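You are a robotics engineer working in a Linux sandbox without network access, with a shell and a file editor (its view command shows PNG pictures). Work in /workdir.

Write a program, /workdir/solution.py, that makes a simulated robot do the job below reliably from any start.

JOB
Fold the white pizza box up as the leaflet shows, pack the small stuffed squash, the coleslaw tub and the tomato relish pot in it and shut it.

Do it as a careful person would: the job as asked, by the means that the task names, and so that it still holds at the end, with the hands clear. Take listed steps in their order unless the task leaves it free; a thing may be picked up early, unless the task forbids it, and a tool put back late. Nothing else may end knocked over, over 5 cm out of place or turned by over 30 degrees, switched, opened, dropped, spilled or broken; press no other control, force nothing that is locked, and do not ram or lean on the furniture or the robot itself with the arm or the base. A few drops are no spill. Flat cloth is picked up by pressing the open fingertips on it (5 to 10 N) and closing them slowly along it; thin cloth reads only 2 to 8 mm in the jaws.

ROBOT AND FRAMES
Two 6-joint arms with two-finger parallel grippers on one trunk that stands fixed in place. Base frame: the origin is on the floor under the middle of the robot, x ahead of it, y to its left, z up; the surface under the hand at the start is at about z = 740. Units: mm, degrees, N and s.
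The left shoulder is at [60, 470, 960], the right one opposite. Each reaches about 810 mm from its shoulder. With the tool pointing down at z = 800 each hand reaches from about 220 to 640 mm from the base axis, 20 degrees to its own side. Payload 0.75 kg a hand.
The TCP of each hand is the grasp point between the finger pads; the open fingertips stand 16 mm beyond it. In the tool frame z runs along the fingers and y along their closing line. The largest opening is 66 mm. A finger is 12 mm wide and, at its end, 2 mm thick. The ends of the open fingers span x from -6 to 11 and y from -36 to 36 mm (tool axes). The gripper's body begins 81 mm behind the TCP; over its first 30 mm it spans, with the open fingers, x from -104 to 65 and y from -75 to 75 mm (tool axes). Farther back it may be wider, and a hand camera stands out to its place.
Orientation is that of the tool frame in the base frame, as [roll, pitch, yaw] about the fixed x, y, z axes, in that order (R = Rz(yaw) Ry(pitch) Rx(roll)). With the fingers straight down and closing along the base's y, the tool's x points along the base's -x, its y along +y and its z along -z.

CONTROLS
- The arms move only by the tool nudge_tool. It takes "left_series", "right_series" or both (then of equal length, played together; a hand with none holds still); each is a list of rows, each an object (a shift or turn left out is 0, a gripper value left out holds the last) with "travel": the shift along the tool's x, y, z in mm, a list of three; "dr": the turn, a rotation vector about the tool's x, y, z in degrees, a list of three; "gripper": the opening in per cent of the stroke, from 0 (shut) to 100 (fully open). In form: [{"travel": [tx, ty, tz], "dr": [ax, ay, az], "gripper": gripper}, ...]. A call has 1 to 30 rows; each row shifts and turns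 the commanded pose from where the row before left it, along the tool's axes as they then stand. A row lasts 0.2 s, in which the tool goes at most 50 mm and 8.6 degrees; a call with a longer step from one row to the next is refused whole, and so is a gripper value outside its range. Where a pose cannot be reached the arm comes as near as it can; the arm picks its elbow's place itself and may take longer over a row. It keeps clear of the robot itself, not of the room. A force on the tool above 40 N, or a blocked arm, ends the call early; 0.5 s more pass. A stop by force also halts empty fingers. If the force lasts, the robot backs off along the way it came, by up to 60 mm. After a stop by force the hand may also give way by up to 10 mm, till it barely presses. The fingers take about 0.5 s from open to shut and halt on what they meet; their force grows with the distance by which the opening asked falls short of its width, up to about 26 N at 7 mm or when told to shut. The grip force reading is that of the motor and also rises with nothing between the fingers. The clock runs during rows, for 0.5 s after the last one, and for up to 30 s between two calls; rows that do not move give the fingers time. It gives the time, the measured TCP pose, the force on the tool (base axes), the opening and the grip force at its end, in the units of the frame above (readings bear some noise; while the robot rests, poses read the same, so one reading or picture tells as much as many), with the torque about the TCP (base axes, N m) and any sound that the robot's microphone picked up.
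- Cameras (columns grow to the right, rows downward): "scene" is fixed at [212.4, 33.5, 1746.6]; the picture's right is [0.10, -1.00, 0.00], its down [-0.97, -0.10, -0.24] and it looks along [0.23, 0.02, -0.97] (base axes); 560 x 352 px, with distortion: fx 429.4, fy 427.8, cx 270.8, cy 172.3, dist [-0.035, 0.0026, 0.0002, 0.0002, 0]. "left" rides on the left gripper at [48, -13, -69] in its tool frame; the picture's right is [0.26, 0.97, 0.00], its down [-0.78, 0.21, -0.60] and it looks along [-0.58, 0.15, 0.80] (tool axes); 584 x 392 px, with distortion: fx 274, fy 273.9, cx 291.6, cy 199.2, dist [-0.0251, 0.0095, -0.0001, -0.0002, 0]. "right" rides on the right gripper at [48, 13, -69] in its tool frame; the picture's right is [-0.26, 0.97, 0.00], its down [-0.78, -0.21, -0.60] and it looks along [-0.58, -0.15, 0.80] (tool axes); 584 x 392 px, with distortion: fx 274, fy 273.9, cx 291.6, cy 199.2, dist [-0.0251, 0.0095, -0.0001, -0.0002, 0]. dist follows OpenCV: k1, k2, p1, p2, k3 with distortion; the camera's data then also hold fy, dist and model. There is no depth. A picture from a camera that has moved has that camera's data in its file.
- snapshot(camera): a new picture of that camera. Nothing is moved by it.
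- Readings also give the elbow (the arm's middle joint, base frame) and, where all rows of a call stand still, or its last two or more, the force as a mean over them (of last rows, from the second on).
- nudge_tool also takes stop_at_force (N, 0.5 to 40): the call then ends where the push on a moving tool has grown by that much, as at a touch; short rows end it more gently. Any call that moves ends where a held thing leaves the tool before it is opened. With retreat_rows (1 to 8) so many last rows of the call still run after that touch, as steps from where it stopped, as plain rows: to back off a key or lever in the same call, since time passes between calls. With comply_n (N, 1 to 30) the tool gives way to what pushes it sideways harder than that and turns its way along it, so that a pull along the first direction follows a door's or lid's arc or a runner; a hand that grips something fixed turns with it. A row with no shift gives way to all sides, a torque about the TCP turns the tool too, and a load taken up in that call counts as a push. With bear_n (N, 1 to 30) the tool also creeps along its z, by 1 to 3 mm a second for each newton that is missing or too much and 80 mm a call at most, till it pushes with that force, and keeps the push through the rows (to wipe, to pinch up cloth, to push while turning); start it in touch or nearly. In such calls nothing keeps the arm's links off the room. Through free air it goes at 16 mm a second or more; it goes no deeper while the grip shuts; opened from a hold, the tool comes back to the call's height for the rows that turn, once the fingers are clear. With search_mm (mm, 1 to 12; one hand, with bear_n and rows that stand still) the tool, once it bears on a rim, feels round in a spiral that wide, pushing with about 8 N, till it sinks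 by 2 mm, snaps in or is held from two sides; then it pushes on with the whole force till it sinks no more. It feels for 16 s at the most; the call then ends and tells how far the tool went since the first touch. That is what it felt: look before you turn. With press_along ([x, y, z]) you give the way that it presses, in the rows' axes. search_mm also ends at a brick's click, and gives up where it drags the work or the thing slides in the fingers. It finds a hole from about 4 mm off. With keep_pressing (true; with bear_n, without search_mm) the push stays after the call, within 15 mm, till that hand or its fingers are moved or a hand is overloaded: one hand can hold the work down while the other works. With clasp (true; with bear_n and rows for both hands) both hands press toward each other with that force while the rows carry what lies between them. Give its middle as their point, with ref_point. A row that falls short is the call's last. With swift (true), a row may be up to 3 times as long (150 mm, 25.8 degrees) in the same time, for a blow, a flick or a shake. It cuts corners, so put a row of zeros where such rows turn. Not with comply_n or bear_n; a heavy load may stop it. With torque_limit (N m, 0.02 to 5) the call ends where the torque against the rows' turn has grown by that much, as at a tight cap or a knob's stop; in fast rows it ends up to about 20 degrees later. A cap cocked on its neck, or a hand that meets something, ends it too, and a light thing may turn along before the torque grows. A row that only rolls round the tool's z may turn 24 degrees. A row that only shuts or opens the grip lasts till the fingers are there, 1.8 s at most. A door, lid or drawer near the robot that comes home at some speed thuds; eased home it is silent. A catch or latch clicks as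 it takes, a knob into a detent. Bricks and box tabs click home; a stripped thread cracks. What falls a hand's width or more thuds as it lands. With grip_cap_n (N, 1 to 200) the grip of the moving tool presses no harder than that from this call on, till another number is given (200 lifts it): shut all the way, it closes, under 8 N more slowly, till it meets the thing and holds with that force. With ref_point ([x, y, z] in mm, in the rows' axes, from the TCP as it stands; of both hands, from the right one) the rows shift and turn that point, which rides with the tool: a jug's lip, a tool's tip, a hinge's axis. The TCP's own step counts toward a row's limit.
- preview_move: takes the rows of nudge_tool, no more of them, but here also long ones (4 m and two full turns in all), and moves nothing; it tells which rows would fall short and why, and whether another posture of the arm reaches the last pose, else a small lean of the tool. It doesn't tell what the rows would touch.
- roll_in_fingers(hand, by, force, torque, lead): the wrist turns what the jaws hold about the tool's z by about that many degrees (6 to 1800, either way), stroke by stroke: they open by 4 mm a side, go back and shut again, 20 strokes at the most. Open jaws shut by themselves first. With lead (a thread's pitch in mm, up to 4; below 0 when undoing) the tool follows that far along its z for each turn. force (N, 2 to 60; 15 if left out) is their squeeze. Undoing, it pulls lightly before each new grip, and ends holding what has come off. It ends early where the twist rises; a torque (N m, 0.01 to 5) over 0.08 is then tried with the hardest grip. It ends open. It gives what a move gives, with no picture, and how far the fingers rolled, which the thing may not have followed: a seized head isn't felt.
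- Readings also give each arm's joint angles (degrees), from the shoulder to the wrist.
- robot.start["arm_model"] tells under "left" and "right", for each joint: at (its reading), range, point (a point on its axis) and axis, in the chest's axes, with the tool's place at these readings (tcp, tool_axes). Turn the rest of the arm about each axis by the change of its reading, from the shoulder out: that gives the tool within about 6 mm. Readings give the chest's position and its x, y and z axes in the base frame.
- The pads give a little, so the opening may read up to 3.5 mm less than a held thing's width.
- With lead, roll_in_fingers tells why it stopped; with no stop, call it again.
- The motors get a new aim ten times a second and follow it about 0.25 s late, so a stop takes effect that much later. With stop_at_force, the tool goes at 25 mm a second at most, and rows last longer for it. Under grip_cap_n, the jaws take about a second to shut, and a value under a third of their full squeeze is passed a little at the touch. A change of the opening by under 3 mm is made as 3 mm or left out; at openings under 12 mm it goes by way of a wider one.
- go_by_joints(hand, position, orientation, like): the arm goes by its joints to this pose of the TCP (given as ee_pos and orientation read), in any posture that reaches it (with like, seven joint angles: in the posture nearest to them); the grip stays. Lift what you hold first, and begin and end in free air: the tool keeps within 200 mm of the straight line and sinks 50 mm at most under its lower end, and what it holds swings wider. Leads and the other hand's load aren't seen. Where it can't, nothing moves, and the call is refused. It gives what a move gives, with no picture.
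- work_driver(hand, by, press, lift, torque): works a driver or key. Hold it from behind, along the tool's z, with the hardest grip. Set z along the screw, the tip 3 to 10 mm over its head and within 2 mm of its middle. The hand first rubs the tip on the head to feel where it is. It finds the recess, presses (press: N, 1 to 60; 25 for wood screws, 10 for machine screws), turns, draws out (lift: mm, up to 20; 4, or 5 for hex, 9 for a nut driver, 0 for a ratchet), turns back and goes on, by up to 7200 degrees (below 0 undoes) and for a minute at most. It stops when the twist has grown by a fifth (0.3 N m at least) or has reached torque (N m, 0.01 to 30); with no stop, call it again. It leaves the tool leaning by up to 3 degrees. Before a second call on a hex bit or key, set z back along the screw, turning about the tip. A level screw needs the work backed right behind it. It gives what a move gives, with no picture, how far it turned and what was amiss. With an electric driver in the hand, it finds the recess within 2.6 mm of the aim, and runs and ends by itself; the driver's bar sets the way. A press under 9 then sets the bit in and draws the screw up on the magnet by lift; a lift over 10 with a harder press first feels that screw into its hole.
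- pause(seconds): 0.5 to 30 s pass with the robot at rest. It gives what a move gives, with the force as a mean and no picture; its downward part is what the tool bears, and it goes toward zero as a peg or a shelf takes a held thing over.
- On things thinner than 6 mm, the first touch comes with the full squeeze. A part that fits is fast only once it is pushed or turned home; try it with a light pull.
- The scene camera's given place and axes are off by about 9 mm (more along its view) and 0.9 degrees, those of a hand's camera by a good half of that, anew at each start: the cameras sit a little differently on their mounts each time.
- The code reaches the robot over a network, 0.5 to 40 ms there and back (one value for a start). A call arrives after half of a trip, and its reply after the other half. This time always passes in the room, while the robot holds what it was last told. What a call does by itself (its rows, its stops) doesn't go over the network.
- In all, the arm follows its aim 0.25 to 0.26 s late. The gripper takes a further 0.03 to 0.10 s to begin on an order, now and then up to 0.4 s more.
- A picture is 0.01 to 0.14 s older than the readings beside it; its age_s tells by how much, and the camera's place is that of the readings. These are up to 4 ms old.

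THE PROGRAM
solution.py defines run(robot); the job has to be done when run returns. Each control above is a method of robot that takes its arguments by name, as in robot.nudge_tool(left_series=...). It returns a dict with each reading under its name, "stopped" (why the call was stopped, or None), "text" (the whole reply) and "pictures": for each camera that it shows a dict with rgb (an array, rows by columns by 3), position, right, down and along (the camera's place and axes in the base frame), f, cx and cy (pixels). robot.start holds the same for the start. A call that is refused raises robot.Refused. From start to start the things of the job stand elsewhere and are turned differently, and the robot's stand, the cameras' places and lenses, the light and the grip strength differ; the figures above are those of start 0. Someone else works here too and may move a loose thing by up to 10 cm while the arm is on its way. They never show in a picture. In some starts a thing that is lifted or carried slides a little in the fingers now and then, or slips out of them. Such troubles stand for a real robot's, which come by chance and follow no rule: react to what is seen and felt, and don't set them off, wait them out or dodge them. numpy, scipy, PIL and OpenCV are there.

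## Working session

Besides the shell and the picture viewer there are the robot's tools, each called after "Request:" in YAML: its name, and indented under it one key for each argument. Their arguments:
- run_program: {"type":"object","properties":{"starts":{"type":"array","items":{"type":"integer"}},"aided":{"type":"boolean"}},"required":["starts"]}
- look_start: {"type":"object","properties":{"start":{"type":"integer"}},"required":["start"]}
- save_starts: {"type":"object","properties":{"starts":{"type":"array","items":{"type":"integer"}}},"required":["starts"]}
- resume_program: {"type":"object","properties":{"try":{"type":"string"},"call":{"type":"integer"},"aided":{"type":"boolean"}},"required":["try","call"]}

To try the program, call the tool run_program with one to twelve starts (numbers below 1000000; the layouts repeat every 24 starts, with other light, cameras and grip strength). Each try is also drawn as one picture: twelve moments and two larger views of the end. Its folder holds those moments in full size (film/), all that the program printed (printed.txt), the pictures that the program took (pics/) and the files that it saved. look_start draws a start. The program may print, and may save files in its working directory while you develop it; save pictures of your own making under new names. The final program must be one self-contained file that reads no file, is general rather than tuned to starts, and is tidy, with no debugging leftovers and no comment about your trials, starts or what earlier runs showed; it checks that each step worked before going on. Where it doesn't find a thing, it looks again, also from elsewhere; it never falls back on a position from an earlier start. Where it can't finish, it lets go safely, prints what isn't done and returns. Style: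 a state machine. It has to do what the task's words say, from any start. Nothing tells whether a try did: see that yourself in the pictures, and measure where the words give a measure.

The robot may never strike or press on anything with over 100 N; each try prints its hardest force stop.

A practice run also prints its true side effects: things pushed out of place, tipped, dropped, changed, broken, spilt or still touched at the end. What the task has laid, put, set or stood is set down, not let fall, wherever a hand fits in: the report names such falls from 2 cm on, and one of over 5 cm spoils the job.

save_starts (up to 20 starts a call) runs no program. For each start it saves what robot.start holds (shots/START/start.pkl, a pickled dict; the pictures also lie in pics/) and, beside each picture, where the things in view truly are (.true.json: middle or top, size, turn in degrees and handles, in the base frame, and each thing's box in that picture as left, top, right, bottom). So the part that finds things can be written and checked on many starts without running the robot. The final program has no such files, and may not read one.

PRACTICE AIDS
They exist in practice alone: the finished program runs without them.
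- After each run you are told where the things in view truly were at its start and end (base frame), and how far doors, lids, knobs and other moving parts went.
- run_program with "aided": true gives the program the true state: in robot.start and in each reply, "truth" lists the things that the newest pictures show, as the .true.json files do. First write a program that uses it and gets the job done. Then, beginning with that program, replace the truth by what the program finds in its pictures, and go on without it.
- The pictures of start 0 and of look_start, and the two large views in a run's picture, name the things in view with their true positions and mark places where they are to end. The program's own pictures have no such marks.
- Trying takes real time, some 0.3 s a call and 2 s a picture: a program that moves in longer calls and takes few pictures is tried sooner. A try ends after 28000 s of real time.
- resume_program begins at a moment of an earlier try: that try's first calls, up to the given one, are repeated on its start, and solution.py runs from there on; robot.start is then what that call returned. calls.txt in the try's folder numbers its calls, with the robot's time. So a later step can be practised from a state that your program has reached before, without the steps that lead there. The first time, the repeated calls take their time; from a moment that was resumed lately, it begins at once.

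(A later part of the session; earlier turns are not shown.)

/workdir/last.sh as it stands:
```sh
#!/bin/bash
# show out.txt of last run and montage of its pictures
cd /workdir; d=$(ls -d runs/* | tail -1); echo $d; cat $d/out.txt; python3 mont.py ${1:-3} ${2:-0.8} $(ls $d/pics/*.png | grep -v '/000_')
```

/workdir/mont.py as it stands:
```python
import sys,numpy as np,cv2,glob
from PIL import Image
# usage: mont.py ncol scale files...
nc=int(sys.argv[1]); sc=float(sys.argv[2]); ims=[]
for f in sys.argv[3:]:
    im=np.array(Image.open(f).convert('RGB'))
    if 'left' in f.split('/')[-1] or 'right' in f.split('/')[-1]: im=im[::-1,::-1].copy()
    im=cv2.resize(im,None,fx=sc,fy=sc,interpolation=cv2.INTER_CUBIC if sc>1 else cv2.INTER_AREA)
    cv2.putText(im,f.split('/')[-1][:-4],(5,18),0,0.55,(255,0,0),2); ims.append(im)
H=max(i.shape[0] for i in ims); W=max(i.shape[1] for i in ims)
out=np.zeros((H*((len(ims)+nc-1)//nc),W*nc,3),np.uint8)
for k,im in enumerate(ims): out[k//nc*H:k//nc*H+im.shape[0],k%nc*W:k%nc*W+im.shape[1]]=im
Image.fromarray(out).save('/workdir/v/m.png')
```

```bash
cd /workdir && ./last.sh 3 0.8 | cut -c1-170
```

```text
runs/071_start12
anchor l e [1.7 5.5 -1.7] tips [391.5 -101.2 741.1] F [-0.2 2.0 22.9] op 0.0 16.4 iw=97 fw=90 wt=82 rfe=90 rs=89 rbe=101 ls=90 lbe=98 lf=103 rlw=45 box 411,-112,741 2 0
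pinch r e [1.2 0.3 1.5] tips [516.3 -318.8 751.9] F [4.1 1.7 1.8] op 2.7 15.7 llw=86 box 411,-112,741 2 0
lift r e [-0.6 -1.9 -4.2] tips [514.0 -310.5 788.1] F [0.5 -0.2 -5.3] op 2.3 14.7 llw=88 l=3 box 410,-113,741 1 0
lift r e [-0.1 -2.4 -3.1] tips [513.7 -286.7 825.0] F [-4.4 -4.1 -2.8] op 2.3 14.9 bw=35 box 410,-113,741 1 0
lift r e [0.8 -5.6 -3.2] tips [513.1 -251.1 852.0] F [-5.6 -5.2 -4.1] op 2.3 14.2 bw=55 box 410,-113,741 1 0
pause box 411,-113,741 1 0
down r e [0.6 -0.2 -1.4] tips [514.7 -295.7 813.3] F [4.4 3.3 -0.4] op 2.3 14.3 l=6 box 411,-112,741 1 0
open r e [0.5 -0.2 -0.4] tips [510.1 -295.8 814.4] [560.4 -294.2 814.3] F [-2.5 -0.8 1.2] op 50.3 0.1 llw=51 l=-0 bw=22 box 411,-112,741 1 0
up r e [0.2 -0.7 -3.5] tips [509.7 -296.3 901.4] [560.0 -294.8 901.1] F [-0.7 -0.3 -2.9] op 50.3 0.1 box 411,-112,741 1 0
pre r e [-1.6 0.5 1.7] tips [413.5 -350.1 860.6] [413.8 -367.1 796.9] F [0.9 -0.7 0.8] op 65.9 0.1 box 410,-112,741 1 0
push r e [2.0 -4.6 -2.0] tips [415.7 -242.5 954.6] [415.3 -260.2 891.2] F [1.6 -1.3 -1.3] op 65.9 0.1 l=9 bw=62 box 410,-112,741 1 0
push r e [1.7 -3.6 -1.8] tips [413.9 -159.6 959.4] [413.9 -190.2 901.0] F [0.3 -1.7 -1.5] op 65.9 0.0 bw=87 box 410,-112,741 1 0
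fork r e [2.0 -7.0 -4.8] tips [414.3 -171.7 939.3] [414.2 -193.9 897.1] F [0.4 -0.4 6.9] op 47.6 3.3 lf=123 box 410,-112,741 1 0
off l e [-1.1 5.4 -7.5] tips [379.5 -62.3 810.3] F [3.3 -6.3 -1.3] op 0.0 16.2 box 410,-112,741 1 0
off l e [-0.8 6.2 -3.6] tips [385.6 99.5 869.2] F [2.6 -3.1 -1.8] op 0.0 16.6 bw=85 box 410,-112,741 1 0
push r e [4.4 -7.4 1.2] tips [415.9 -104.0 911.6] [415.5 -142.8 884.6] F [-3.1 -2.3 4.7] op 47.2 2.9 l=29 bw=91 box 410,-112,741 1 0
push r e [3.7 -1.6 5.5] tips [414.0 -51.6 860.7] [414.7 -101.5 849.9] F [-3.7 -4.7 6.8] op 51.1 1.7 lf=113 l=56 llw=33 rlw=33 box 409,-109,741 1 0
pause llw=30 rlw=30 box 409,-109,741 1 0
back r e [3.8 -4.7 -2.0] tips [415.0 -108.7 919.5] [415.5 -147.6 887.6] F [4.9 2.3 0.0] op 50.3 0.4 lf=104 l=42 llw=40 rlw=35 bw=76 box 409,-101,741 2 0
back r e [0.8 -1.5 0.2] tips [414.3 -247.6 958.1] [414.5 -265.3 894.6] F [1.1 0.3 1.4] op 65.9 0.1 l=31 bw=48 box 408,-97,741 2 0
away r e [1.0 -0.9 -0.6] tips [415.6 -295.4 970.4] [415.4 -312.8 906.8] F [0.3 -0.2 -3.1] op 65.9 0.0 box 408,-97,741 2 0
```

```bash
cd /workdir; ls dev; cat dev/lib5.py
```

```text
dry.py
e1.py
e10.py
e11.py
e12.py
e13.py
e14.py
e15.py
e16.py
e17.py
e18.py
e19.py
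e2.py
e20.py
e21.py
e22.py
e23.py
e24.py
e25.py
e26.py
e27.py
e28.py
e29.py
e3.py
e30.py
e31.py
e32.py
e33.py
e34.py
e35.py
e36.py
e37.py
e38.py
e39.py
e4.py
e40.py
e41.py
e42.py
e43.py
e44.py
e5.py
e6.py
e7.py
e8.py
e9.py
fing.py
fing2.py
flat.py
flatfit.pkl
fr.py
ik.py
kfit.py
kfit2.py
kfit3.py
kin.py
lag.py
lib0.py
lib1.py
lib2.py
lib4.py
lib5.py
p3.py
p4.py
p5.py
p6.py
p7.py
p8.py
q2.py
rect.py
refine.py
stiff.py
tab.py
import numpy as np, cv2, json, pickle
from scipy.spatial.transform import Rotation as Rot
np.set_printoptions(precision=1,suppress=True,linewidth=200,formatter={'float':lambda v:'%.1f'%v})
def rpy(o): return Rot.from_euler('xyz',o,degrees=True).as_matrix()
def rv(v): return Rot.from_rotvec(np.array(v,float),degrees=True).as_matrix()
def rvec(R): return Rot.from_matrix(R).as_rotvec(degrees=True)
def unit(v): v=np.array(v,float); return v/np.linalg.norm(v)
def rx(a): a=np.radians(a); c,s=np.cos(a),np.sin(a); return np.array([[1,0,0],[0,c,-s],[0,s,c]])
def ry(a): a=np.radians(a); c,s=np.cos(a),np.sin(a); return np.array([[c,0,s],[0,1,0],[-s,0,c]])
def rz(a): a=np.radians(a); c,s=np.cos(a),np.sin(a); return np.array([[c,-s,0],[s,c,0],[0,0,1]])
def frame(z,y):
    z=unit(z); y=np.array(y,float); y=unit(y-z*(y@z)); return np.column_stack([np.cross(y,z),y,z])
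DOWN=frame([0,0,-1],[0,1,0])
def tipv(side,op): return np.array([4.6,side*op/2,14.6])
def print(*a):
    with open('out.txt','a') as f: f.write(' '.join(str(x) for x in a)+'\n')
L1,L2,L3,OFF=305.94,300.,200.,11.31
LO=np.array([-175,-104,2,-175,-105,-175.]); HI=np.array([175,70,178,175,126,175.])
PLAY=np.array([.14,.66,.4,.1,.2,.15])
def fk(h,q):
    s=1 if h=='right' else -1
    W=rz(s*q[0]); e=np.array([60,-470*s,960.])+W@ry(q[1]+OFF)@[0,0,L1]; F=W@ry(q[1]+q[2]); R=F@rz(s*q[3])@ry(q[4])@rz(s*q[5])
    return e+F@[0,0,L2]+L3*R[:,2],R
def ik(h,p,R):
    s=1 if h=='right' else -1
    w=p-L3*R[:,2]-[60,-470*s,960.]
    a=np.degrees(np.arctan2(w[1],w[0])); r=np.hypot(w[0],w[1]); d=np.linalg.norm(w)
    c=np.clip((d*d-L1*L1-L2*L2)/(2*L1*L2),-1,1); el=np.degrees(np.arccos(c))
    up=np.degrees(np.arctan2(r,w[2])-np.arctan2(L2*np.sqrt(1-c*c),L1+L2*c))
    M=(rz(a)@ry(up+el)).T@R
    return np.array([s*a,up-OFF,el+OFF,s*np.degrees(np.arctan2(M[1,2],M[0,2])),np.degrees(np.arccos(np.clip(M[2,2],-1,1))),s*np.degrees(np.arctan2(M[2,1],-M[2,0]))])
SOFT=np.array([.8,.17,.3,.6,.25,1.5])
def jac(h,q):
    p,R=fk(h,q); J=[]
    for j in range(6):
        p2,R2=fk(h,q+np.eye(6)[j]*.01); J.append(np.r_[(p2-p)/1000,np.radians(rvec(R2@R.T))]/np.radians(.01))
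    return np.array(J).T
class Abort(Exception): pass
class Arm:
    def __init__(s,h,rd):
        s.h=h; s.dp=np.zeros(3); s.dR=np.eye(3); s.play=np.zeros(6); s.bias=np.zeros(6); s.read(rd); s.sync()
    def read(s,rd):
        s.rp=np.array(rd[s.h+'_ee_pos']); s.rR=rpy(rd[s.h+'_orientation']); s.op=rd[s.h+'_opening']; s.F=np.array(rd[s.h+'_contact_force']); s.gf=rd[s.h+'_gripper_force']; s.q=ik(s.h,s.rp,s.rR)
    def sync(s): s.sent=(s.rp,s.rR); s.goal=s.pose(); s.qd=s.q; s.play=s.play*0; s.bias=np.zeros(6); s.gain=np.ones(6); s.trim=np.zeros(3); s.ff=0; s.push=np.zeros(3); s.width=s.grip=s.op
    def settle(s,V):
        """take the pose and push that are read as the aim"""
        s.goal=s.pose(); s.qd=s.q; s.push=np.array([0,0,-V]); s.bias=ik(s.h,*s.sent)-s.q-s.play-SOFT*(jac(s.h,s.q)[:3].T@s.push)
    def pose(s): return s.rp+s.dp,s.dR@s.rR
    def joints(s,p,R): return ik(s.h,p-s.dp,s.dR.T@R)
    def tip(s,side=0): p,R=s.pose(); return p+R@tipv(side,s.op)
    def rows(s,wps,step,turn,comp):
        p,R=s.goal; sp,sR=s.sent; qd=s.qd; play=s.play; f=s.push; w=s.width; gs=s.grip; out=[]; due=gs
        for x in wps:
            if not isinstance(x,dict): x=dict(tip=(p if x[0] is None else np.array(x[0],float)),R=R if len(x)<2 or x[1] is None else x[1],w=x[2] if len(x)>2 else w,side=None,F=x[3] if len(x)>3 else f,g=None)
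            off=(lambda w:tipv(x['side'],w)) if x['side'] is not None else (lambda w:np.zeros(3))
            t=p+R@off(w); d=rvec(R.T@x['R']); F=np.array(x['F'],float)
            n=max(1,int(np.ceil(max(np.linalg.norm(x['tip']-x['R']@off(x['w'])-p)/step,np.linalg.norm(d)/turn,np.linalg.norm(F-f)/7,abs(x['w']-w)/(11 if F.any() or f.any() else 66))-1e-6)))
            dt,df,dw=(x['tip']-t)/n,(F-f)/n,(x['w']-w)/n
            for i in range(n):
                R=R@rv(d/n); t=t+dt; f=f+df; w+=dw; p=t-R@off(w); q=s.joints(p,R)
                if np.any(q<LO+1) or np.any(q>HI-1) or q[2]<25 or q[4]<8: print('LIMIT',s.h,q,p); raise Abort
                if np.abs(f).max()>1e-6: ff=SOFT*(jac(s.h,q)[:3].T@(f+s.trim*min(1,np.linalg.norm(f)/14)))
                else: f=0*f; ff=0
                if comp: play=np.clip(play+1.5*(q-qd),-PLAY,PLAY)
                play=np.clip(play+1.5*(ff-s.ff),-PLAY,PLAY); s.ff=ff; qd=q; cp,cR=fk(s.h,q+ff+play+s.bias)
                dr=rvec(sR.T@cR); dv=sR.T@(cp-sp); k=max(1,np.linalg.norm(dr)/8.5,np.linalg.norm(dv)/49)
                row={'travel':(dv/k).tolist(),'dr':(dr/k).tolist()}; sp,sR=sp+sR@dv/k,sR@rv(dr/k)
                if x['g'] is not None: due=x['g']
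                if due>62.5: due=66
                if abs(due-gs)>=3: gs=due; row['gripper']=float(np.clip(gs/.66,0,100))
                due=w if x['g'] is None else x['g']
                out.append((row,(p,R),(sp,sR),qd,play,f,w,gs))
        if due>62.5: due=66
        if abs(due-gs)>=2 or due==66!=gs: out.append(({'travel':[0,0,0],'gripper':float(np.clip(due/.66,0,100))},*out[-1][1:-1],due))
        return out
class Bot:
    def __init__(s,robot):
        s.log=[]; s.seen={}; s.shots=[]; s.r=robot; s.last=robot.start; s.arms={h:Arm(h,s.last) for h in('left','right')}; s.L=s.arms['left']; s.R=s.arms['right']
        s.R.dp=np.array([.4,.6,-1.3]); s.R.dR=rv([1.1,.44,-2.36]); s.L.dp=np.array([0,0,-7.6]); s.R.sync(); s.L.sync()
    def take(s,rd):
        s.last=rd
        for a in s.arms.values(): a.read(rd)
        return rd
    def go(s,left=None,right=None,step=35,turn=6,tag=None,free=False,comp=True,**kw):
        ser={h:s.arms[h].rows(w,step,turn,comp) for h,w in(('left',left),('right',right)) if w}
        n=max(len(v) for v in ser.values())
        for h,v in ser.items():
            while len(v)<n: v.append(({'travel':[0,0,0]},*v[-1][1:]))
        for i in range(0,n,30):
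            s.take(s.r.nudge_tool(**{h+'_series':[x[0] for x in v[i:i+30]] for h,v in ser.items()},**kw))
            for h,v in ser.items(): a=s.arms[h]; a.goal,a.sent,a.qd,a.play,a.push,a.width,a.grip=v[min(i+29,n-1)][1:]
            if s.last['stopped'] or 'out of reach' in s.last['text']:
                print('STOP',s.last['stopped'],[l for l in s.last['text'].split('\n') if 'reach' in l])
                if not s.last['stopped']: raise Abort
                for h in ser: s.arms[h].sync()
                break
        extra=[l for l in s.last['text'].split('\n') if not l.startswith(('left_','right_','chest','time','truth','stops so')) and 'joints allow' not in l]
        if extra and tag is None: print(*extra)
        for h in ser:
            a=s.arms[h]
            s.log.append((h,tag,ik(h,*a.sent),a.q,a.F,s.last[h+'_moment'],a.play,a.bias)); pickle.dump(s.log,open('log.pkl','wb'))
            if free and not s.last['stopped'] and np.linalg.norm(a.F)<9:
                m=abs(a.play)>.95*PLAY; a.bias=a.bias+m*a.gain*(a.qd-a.q); a.gain=np.where(m,.6,a.gain)
            if tag is not None: print(tag,h[0],'e',a.pose()[0]-a.goal[0],'tips',*([a.tip(1),a.tip(-1)] if a.op>3 else [a.tip()]),'F',a.F,'op',a.op,a.gf,s.tr(),*extra)
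        return s.last
    def bear(s,wps,n=3,tag=None,**kw):
        """rows under load, in short calls, with the push trimmed by the reading"""
        a=s.R
        for i in range(0,len(wps),n):
            s.go(right=wps[i:i+n],tag=tag,**kw)
            if s.last['stopped']: return False
            e=a.push+a.F; e[2]+=4*(1-a.play[1]/PLAY[1])
            a.trim=np.clip(a.trim+np.array([.3,.3,.5])*e,[-5,-5,-8],[5,5,14])
        return True
    def tr(s):
        T={t['name'][16:]:t for t in s.last.get('truth',[]) if t['name'].startswith('white')}
        return ' '.join([f"{''.join(x[0] for x in n.split())}={T[n]['now']:.0f}" for n in T if abs(T[n].get('now',0)-s.seen.get(n,0))>=1.5 and s.seen.update({n:T[n]['now']}) is None]+([f"box {T['']['centre'][0]:.0f},{T['']['centre'][1]:.0f},{T['']['centre'][2]:.0f} {T['']['yaw']%360-180:.0f} {T['']['tilt']}"] if '' in T else []))
    def snap(s,c):
        r=s.r.snapshot(camera=c)
        if 'truth' in r: s.last['truth']=r['truth']
        s.shots.append((c,r['pictures'][c],{k:v for k,v in s.last.items() if k!='pictures'})); pickle.dump(s.shots,open('shots.pkl','wb'))
        return r['pictures'][c]
    def pause(s,t): s.take(s.r.pause(seconds=t)); print('pause',s.tr())
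def box(b):
    t=[t for t in b.last['truth'] if t['name']=='white pizza box'][0]; return np.array([*t['centre'][:2],740.]),rz(t['yaw']-180)
def lean(d,t):
    d=unit([d[0],d[1],0]); t=np.radians(t); return frame(d*np.sin(t)+[0,0,-np.cos(t)],np.cross([0,0,1],d))
def at(tip,R,op=0,side=0,F=(0,0,0),g=None): return dict(tip=np.array(tip,float),R=R,w=op,side=side,F=F,g=g)
def run(robot):
    try: main(Bot(robot))
    except Abort: pass
def angle(b,n): return [t['now'] for t in b.last['truth'] if t['name']=='white pizza box '+n][0]
```

```bash
cd /workdir; cat dev/p3.py dev/p5.py dev/p6.py
```

```text
Z=np.array([0,0,1.])
class Lever:
    def __init__(s,b,cr,out,side=1,V=24):
        s.b=b; s.cr=cr; s.out=out; s.ax=np.cross(out,Z); s.R=frame(-Z,out*side); s.side=side; s.V=V; s.a=0
    def W(s,tau,w,V=None,up=0,H=0,g=None,a=None):
        V=s.V if V is None else V; A=s.cr-s.out*(s.a if a is None else a)+Z*(1.4+up)
        return at(A,rv(s.ax*tau)@s.R,w,-s.side,-Z*V-s.out*H,g)
    def wid(s,tau,h,d):
        t=np.radians(tau); p=np.array([s.a+h*np.sin(t),1.4+h*np.cos(t)]); u=np.array([-np.cos(t),np.sin(t)])
        return -p@u+np.sqrt((p@u)**2-p@p+d*d)-.1*h
    def land(s,a,tau=-2.3,hi=80,o=0):
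        s.a=a; b=s.b; g=b.R.goal[0]
        travel(b,s.W(tau,66,0,hi,a=a-o)); b.go(right=[s.W(tau,66,0,12,a=a-o)],free=True,turn=8)
        b.go(right=[s.W(tau,66,0,6)],free=True)
        b.go(right=[s.W(tau,66,0),s.W(tau,66)],tag='load')
    def stroke(s,d,rest,top=38,cap=10,h0=0):
        h=d*np.sin(np.radians(rest))+h0; t0=0 if rest else -2.3
        s.b.go(right=[s.W(t0,s.wid(t0,h,d),H=5,g=0)]*3+[s.W(t,s.wid(t,h,d),H=5,g=0) for t in np.linspace(t0,top,7)[1:]],turn=8,tag='stroke',grip_cap_n=cap)
    def back(s,top=38,tau=1):
        w=s.b.R.op
        s.b.go(right=[s.W(top,w,18,H=3,g=w+4),s.W(top-7,min(66,w+16),18,H=2),s.W(top-21,66,18,H=2),s.W(tau,66,H=2)],turn=8,tag='back')
    def close(s,tau,ws,cap=14): s.b.go(right=[s.W(tau,w,20,H=5) for w in ws],tag='close',grip_cap_n=cap)
    def shift(s,a):
        s.b.go(right=[s.W(3,66,0),s.W(3,66,0,6),s.W(3,66,0,6,a=a)],free=True); s.a=a
        s.b.go(right=[s.W(3,66,0),s.W(3,66)],tag='load')
    def sweep(s,pts): s.b.go(right=[s.W(t,w,H=H) for t,w,H in pts],tag='sweep',grip_cap_n=200)
    def leave(s,pts=()):
        s.b.go(right=[s.W(t,w,18) for t,w in pts]+[s.W(3,66,14),s.W(3,66,0),s.W(3,66,0,5,a=s.a-6),s.W(3,66,0,80,a=s.a-6)],turn=8,tag='left',free=True)
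def drag(b,to,yaw=0):
    C,B=box(b); R=B@DOWN; T=np.array([*to,740.]); Q=rz(yaw)@DOWN
    def W(C,R,V,up=0): return at(C+Z*(2.8+up),R,66,0,-Z*V)
    b.go(right=[W(C,R,0,60),W(C,R,0,8)],free=True)
    b.go(right=[W(C,R,0),W(C,R,14)],tag='load'); b.go(right=[W(T,Q,14)],step=15,tag='drag')
    b.go(right=[W(T,Q,0),W(T,Q,0,90)],tag='up',free=True)
def side(b,sx,fing):
    C,B=box(b); L=Lever(b,C+B@[101.5*sx,0,1.4],B@[sx,0,0],fing); d=48.6
    L.land(66-d-4); L.stroke(d,0); L.back(); L.stroke(d,21); L.back(); L.stroke(d,32); L.close(38,[29,24,20,17,17]); L.back()
    L.shift(40); L.sweep([(15,60,3),(28,50,5),(33,42,6),(35,34,6),(35,28,6),(33,24,6),(30,22,5)]); b.pause(5); L.leave([(35,34),(28,55)])
def pick(b,Rs,p):
    """finger choice by wrist roll margin"""
    return min((1,-1),key=lambda f:max(abs(b.R.joints(p,R(f))[5]) for R in Rs))
def ear(b,sx,sy,A=(-30,25),end=122,V=26):
    C,B=box(b); O=C+B@[101.5*sx,83.3*sy,2.8]; u=B@[0,sy,0]; v=B@[-sx,0,0]; A=np.array(A,float); P=O+u*A[0]+v*A[1]
    fing=pick(b,[lambda f,t=t:frame(-Z,f*(u*np.cos(t)+v*np.sin(t))) for t in (-.9,0,.8)],P)
    def W(th,w,lean,V=V,up=0):
        t=np.radians(th); y=u*np.cos(t)+v*np.sin(t); n=v*np.cos(t)-u*np.sin(t)
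        if np.cross(fing*y,-Z)@n<0: lean=lean*1.6
        return at(P+Z*(up+5*np.sin(np.radians(lean))),rv(np.cross(y,Z)*4)@frame(-unit(Z-n*np.tan(np.radians(lean))),fing*y),w,-fing,-Z*V)
    def S(ps,r,lean,V=V):
        t=np.radians(ps); e=r*np.array([np.cos(t),np.sin(t)])+4*np.array([np.sin(t),-np.cos(t)])-A
        return W(np.degrees(np.arctan2(e[1],e[0])),min(66,np.linalg.norm(e)),lean,V)
    travel(b,W(-50,66,14,0,80))
    b.go(right=[W(-50,66,14,0,8)],free=True,turn=8)
    b.go(right=[W(-50,66,14,0),W(-50,66,14)])
    b.go(right=[S(0,29,14),S(15,30,14),S(30,31,14),S(45,32,12),S(60,33,9)],turn=8,tag='ear60',grip_cap_n=200)
    b.go(right=[S(75,34,6),S(90,35,3),S(105,36,0),S(end,37,0)],turn=8,tag='earend'); b.pause(3)
    b.go(right=[S(105,36,0),S(90,36,0),S(55,33,0),S(55,33,0,0)],turn=8)
    b.go(right=[(b.R.goal[0]+Z*80,None,66)],tag='left',free=True)
def travel(b,wp,h='right',zmin=835):
    """to a waypoint by joint interpolation, at height"""
    a=b.arms[h]; g,R=a.goal; p=wp['tip']-wp['R']@tipv(wp['side'],wp['w']); top=np.r_[g[:2],max(g[2],zmin)]
    q0,q1=a.joints(top,R),a.joints(p,wp['R']); n=int(max(np.abs(q1-q0).max()/25,1))+1
    way=[(top,None)]
    for i in range(1,n):
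        x,Q=fk(h,q0+(q1-q0)*i/n); x=x+a.dp; x[2]=max(x[2],min(top[2],p[2])); way.append((x,a.dR@Q))
    b.go(**{h:way+[wp]},free=True,turn=8,step=45)
def sind(a): return np.sin(np.radians(a))
def cosd(a): return np.cos(np.radians(a))
class Fold:
    def __init__(s,b,cr,out,d,side=None,soft=10,V=27,H=2,top=47,cap=10):
        s.b=b; s.cr=cr; s.out=out; s.ax=np.cross(out,Z); s.d=d; s.soft=soft; s.V=V; s.H=H; s.top=top; s.cap=cap; s.a=0; s.hold=0; s.dV=0
        s.side=side or pick(b,[lambda f,t=t:rv(s.ax*t)@frame(-Z,out*f) for t in(0,top)],cr); s.R=frame(-Z,out*s.side)
    def W(s,tau,w,V=None,up=0,H=0,g=None,a=None):
        V=s.V if V is None else V; A=s.cr-s.out*(s.a if a is None else a)+Z*(1.4+up)
        return at(A,rv(s.ax*tau)@s.R,w,-s.side,-Z*V-s.out*H,g)
    def span(s,phi,tau):
        """opening with the flap's edge on the outer finger"""
        h=s.d*sind(phi-tau)-s.a*sind(tau); return s.a*cosd(tau)+s.d*cosd(phi-tau)-.1*h+1.4*abs(sind(phi-tau))
    def stuck(s,rest,tau): return tau+np.degrees(np.arcsin(min(1,(s.a*sind(tau)+s.d*sind(rest))/s.d)))
    def far(s,rest): return 66-s.d*cosd(rest)+.1*s.d*sind(rest)-(4 if rest<5 else 1)
    def land(s,a,tau,o=0):
        s.a=a; b=s.b
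        travel(b,s.W(tau,66,0,80,a=a-o)); b.go(right=[s.W(tau,66,0,10,a=a-o),s.W(tau,66,0,6)],free=True,turn=8)
        s.load(tau)
    def load(s,tau):
        b=s.b; a=b.R; a.trim=a.trim*0; b.bear([s.W(tau,66,0),s.W(tau,66,16)],tag='touch')
        s.cr=s.cr+Z*(a.tip(-s.side)[2]-s.cr[2]-1.4)
        b.bear([s.W(tau,66,H=s.H)],tag='load')
    def shift(s,a,tau=0):
        s.b.go(right=[s.W(tau,66,0),s.W(tau,66,0,6),s.W(tau,66,0,6,a=a)],free=True); s.a=a
        s.load(tau)
    def follow(s,slip=0):
        s.cr=s.cr+s.out*((s.b.R.tip(-s.side)-s.cr)@s.out+s.a-slip)
    def stroke(s,rest,goal,slack=11):
        b=s.b; top=s.top if rest>5 else s.top-3; t0=0 if rest>5 else -2.3; ts=np.linspace(t0,top,10); slides=s.stuck(rest,top)>top+42
        path=[(t,s.span(min(goal,s.stuck(rest,t),t+max(45,rest+(goal-top-rest)*t/top)),t)) for t in ts]
        b.bear([s.W(*path[0],H=s.H,g=path[0][1]-slack)]*3,grip_cap_n=s.cap,tag='grip')
        b.bear([s.W(t,w-2,H=s.H,g=w-slack) for t,w in path[1:]],tag='stroke')
        phi=s.stuck(rest,top)
        if slides and goal>100:
            w=s.span(goal,top); b.go(right=[s.W(top,x,H=s.H) for x in np.linspace(b.R.op,w,5)[1:]]+[s.W(top,w,H=s.H)],tag='close',grip_cap_n=14)
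            ph=np.arange(top,top+100.); phi=ph[np.argmin(abs(s.span(ph,top)-b.R.op))]
        if s.hold: b.pause(s.hold)
        w=b.R.op
        b.go(right=[s.W(top,w,22,g=w+4)]+[s.W(t,66-max(0,62-w)*max(0,t/top)**(1.4 if rest>5 else 4),20) for t in np.linspace(top,0,7)[1:-1]]+[s.W(0,66,18)],turn=8,tag='back %.0f'%phi)
        return phi
    def arc(s,phi,r):
        x,z=s.a+r*cosd(phi)+2.4*sind(phi),r*sind(phi)-2.4*cosd(phi)-1.4
        return min(s.top,np.degrees(np.arctan2(z,x))),np.hypot(x,z)
    def sweep(s,goal,r=28,hold=2):
        b=s.b; pts=[(15,62),(28,54)]+[s.arc(p,r) for p in np.linspace(110,goal,6)]
        b.go(right=[s.W(t,w,26,H=s.H) for t,w in pts],tag='sweep',grip_cap_n=200); b.pause(hold)
        b.go(right=[s.W(t,min(66,w+3),18) for t,w in pts[-2::-1]]+[s.W(3,66,14)],turn=8,tag='back')
    def flatten(s,r=30,hold=3):
        b=s.b; pts=[(15,62),(28,54)]+[s.arc(p,r) for p in np.linspace(110,150,4)]
        if not b.bear([s.W(t,w,24,H=s.H) for t,w in pts],tag='sweep',grip_cap_n=200): return
        def O(phi,tau,w,V,H=0,up=0): return at(s.cr+s.out*(r*cosd(phi)+2.4*sind(phi))+Z*(r*sind(phi)-2.4*cosd(phi)+up),rv(s.ax*tau)@s.R,w,s.side,-Z*V-s.out*H)
        b.go(right=[O(155,14,38,20,4),O(178,-3,42,22,2)],tag='flat'); b.pause(hold)
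        b.go(right=[O(160,-3,42,12,2),O(135,-3,46,5,2),O(110,-3,50,0),O(85,-3,56,0),O(70,0,66,0,up=8),O(70,0,66,0,up=60)],step=10,tag='left',free=True)
    def leave(s):
        s.b.go(right=[s.W(3,66,0),s.W(3,66,0,5,a=s.a-6),s.W(3,66,0,80,a=s.a-6)],turn=8,tag='left',free=True)
    def ratchet(s,goal,rest=0,look=None):
        s.land(s.far(rest),-2.3 if rest<5 else 0,0 if rest<5 else 8)
        for i in range(6):
            phi=s.stroke(rest,goal); rest=.56*(phi-s.soft); s.follow(6)
            if look: s.cr=np.r_[look()[:2],s.cr[2]]
            if phi>goal-12: break
            s.shift(s.far(rest))
        return rest
def lock(b,al,de,X=-10,r=42):
    C,B=box(b); out=B@[0,1,0]; ax=np.cross(out,Z); R=frame(-Z,out)
    y0=86.6+49*cosd(al)+r*cosd(de)+2.4*sind(de); z0=1.4+49*sind(al)+r*sind(de)-2.4*cosd(de)
    def W(y,z,tau,w,V=0,g=None): return at(C+B@[X,y,z],rv(ax*tau)@R,w,-1,-Z*V,g)
    travel(b,W(y0+6,z0+35,-35,66)); b.go(right=[W(y0+4,z0+5,-35,66)],free=True,tag='pre')
    b.go(right=[W(y0,z0,-35,66,1),W(y0-10,z0-4,-35,60,2)],step=6,tag='1',grip_cap_n=200)
    b.go(right=[W(72,68,-35,44,4)],step=6,tag='2')
    b.go(right=[W(60,60,-28,40,6)],step=6,tag='3')
    b.go(right=[W(52,51,-20,38,8)],step=6,tag='3b')
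    b.go(right=[W(50,40,-13,36,8)],step=6,tag='4')
    if b.R.F[2]>22: return
    b.go(right=[W(52,29,-7,33,8),W(57,21,0,28,6)],step=6,tag='5')
    if b.last['stopped']: return
    b.go(right=[W(64,15,2,21,5),W(70,13,4,14,4)],step=6,tag='6')
    b.go(right=[W(77,12,5,8,4,g=0)]*4,step=6,tag='7'); b.snap('right')
    b.go(right=[W(72,14,3,20)],tag='open'); b.go(right=[W(60,14,0,44),W(60,85,0,44),W(50,100,0,66)],tag='up',free=True)
class Fold2(Fold):
    def first(s,cap=12):
        b=s.b; a=b.R; s.a=s.far(0); a.trim=a.trim*0
        travel(b,s.W(-7,66,0,80)); b.go(right=[s.W(-7,66,0,16),s.W(-7,66,0,11)],free=True,turn=8)
        b.bear([s.W(-7,66,0,5),s.W(-7,66,20,5)]); zo=a.tip(s.side)[2]
        b.bear([s.W(1,66,20)]); zi=a.tip(-s.side)[2]
        s.cr=np.r_[s.cr[:2],zi-1.4]; t0=-np.degrees((zi-zo)/66); print('rock',zo,zi,t0)
        b.bear([s.W(t0,66,H=s.H)],tag='load'); s.t0=t0; s.cap=cap
    def stroke(s,rest,goal,slack=11,top=None):
        b=s.b; top=top or (s.top if rest>5 else s.top-3); t0=0 if rest>5 else s.t0; ts=np.linspace(t0,top,10); slides=s.stuck(rest,top)>top+42
        path=[(t,s.span(min(goal,s.stuck(rest,t),t+max(45,rest+(goal-top-rest)*t/top)),t)) for t in ts]
        b.bear([s.W(*path[0],H=s.H,g=path[0][1]-slack)]*3,grip_cap_n=s.cap,tag='grip')
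        b.bear([s.W(t,w-2,H=s.H,g=w-slack) for t,w in path[1:]],tag='stroke')
        phi=s.stuck(rest,top)
        if slides and goal>100:
            w=s.span(goal,top); b.go(right=[s.W(top,x,H=s.H) for x in np.linspace(b.R.op,w,5)[1:]]+[s.W(top,w,H=s.H)],tag='close',grip_cap_n=14)
        w=b.R.op
        b.go(right=[s.W(top,w,22,g=w+4)]+[s.W(t,66-max(0,62-w)*max(0,t/top)**(1.4 if rest>5 else 4),20) for t in np.linspace(top,0,7)[1:-1]]+[s.W(0,66,18)],turn=8,tag='back %.0f'%phi)
def bear(s,wps,n=3,tag=None,**kw):
    a=s.R
    for i in range(0,len(wps),n):
        w=wps[i:i+n]; V=-w[-1]['F'][2]
        k=dict(bear_n=V-4,press_along=(w[len(w)//2]['R'].T@-Z).tolist()) if V>=18 and a.push[2]<-12 else {}
        s.go(right=w,tag=tag,**k,**kw)
        if s.last['stopped']: return False
    return True
Bot.bear=bear
def slide(b,to,yaw=0):
    C,B=box(b); T=np.array([*to,740.]); Q=rz(yaw)
    def W(C,B,z,w,g=None): return at(C+B@[0,83,z],B@DOWN,w,0,g=g)
    travel(b,W(C,B,90,40)); b.go(right=[W(C,B,28,40)],free=True); b.go(right=[W(C,B,28,9,0)]*3,grip_cap_n=200)
    b.go(right=[W(T,Q,29,9,0)],step=25,tag='slid'); b.go(right=[W(T,Q,29,40)]*2+[W(T,Q,90,66)],free=True)
def over(b,name,cr,out,d,goal):
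    C,B=box(b); L=Fold2(b,C+B@[*cr,1.4],B@[*out,0],d,H=2); L.cap=11
    for i in range(4):
        rest=angle(b,name); C,B=box(b); L.cr=np.r_[(C+B@[*cr,0])[:2],L.cr[2]]; A=min(L.far(rest)-2,48)
        if i: L.shift(A)
        else: L.land(A,0,6)
        C,B=box(b); L.a=(C+B@[*cr,0]-b.R.tip(-L.side))@L.out; L.follow(0); print('a',L.a,rest)
        if rest>52: L.sweep(goal,27,8); break
        L.stroke(rest,125)
    L.leave(); b.snap('right')
```

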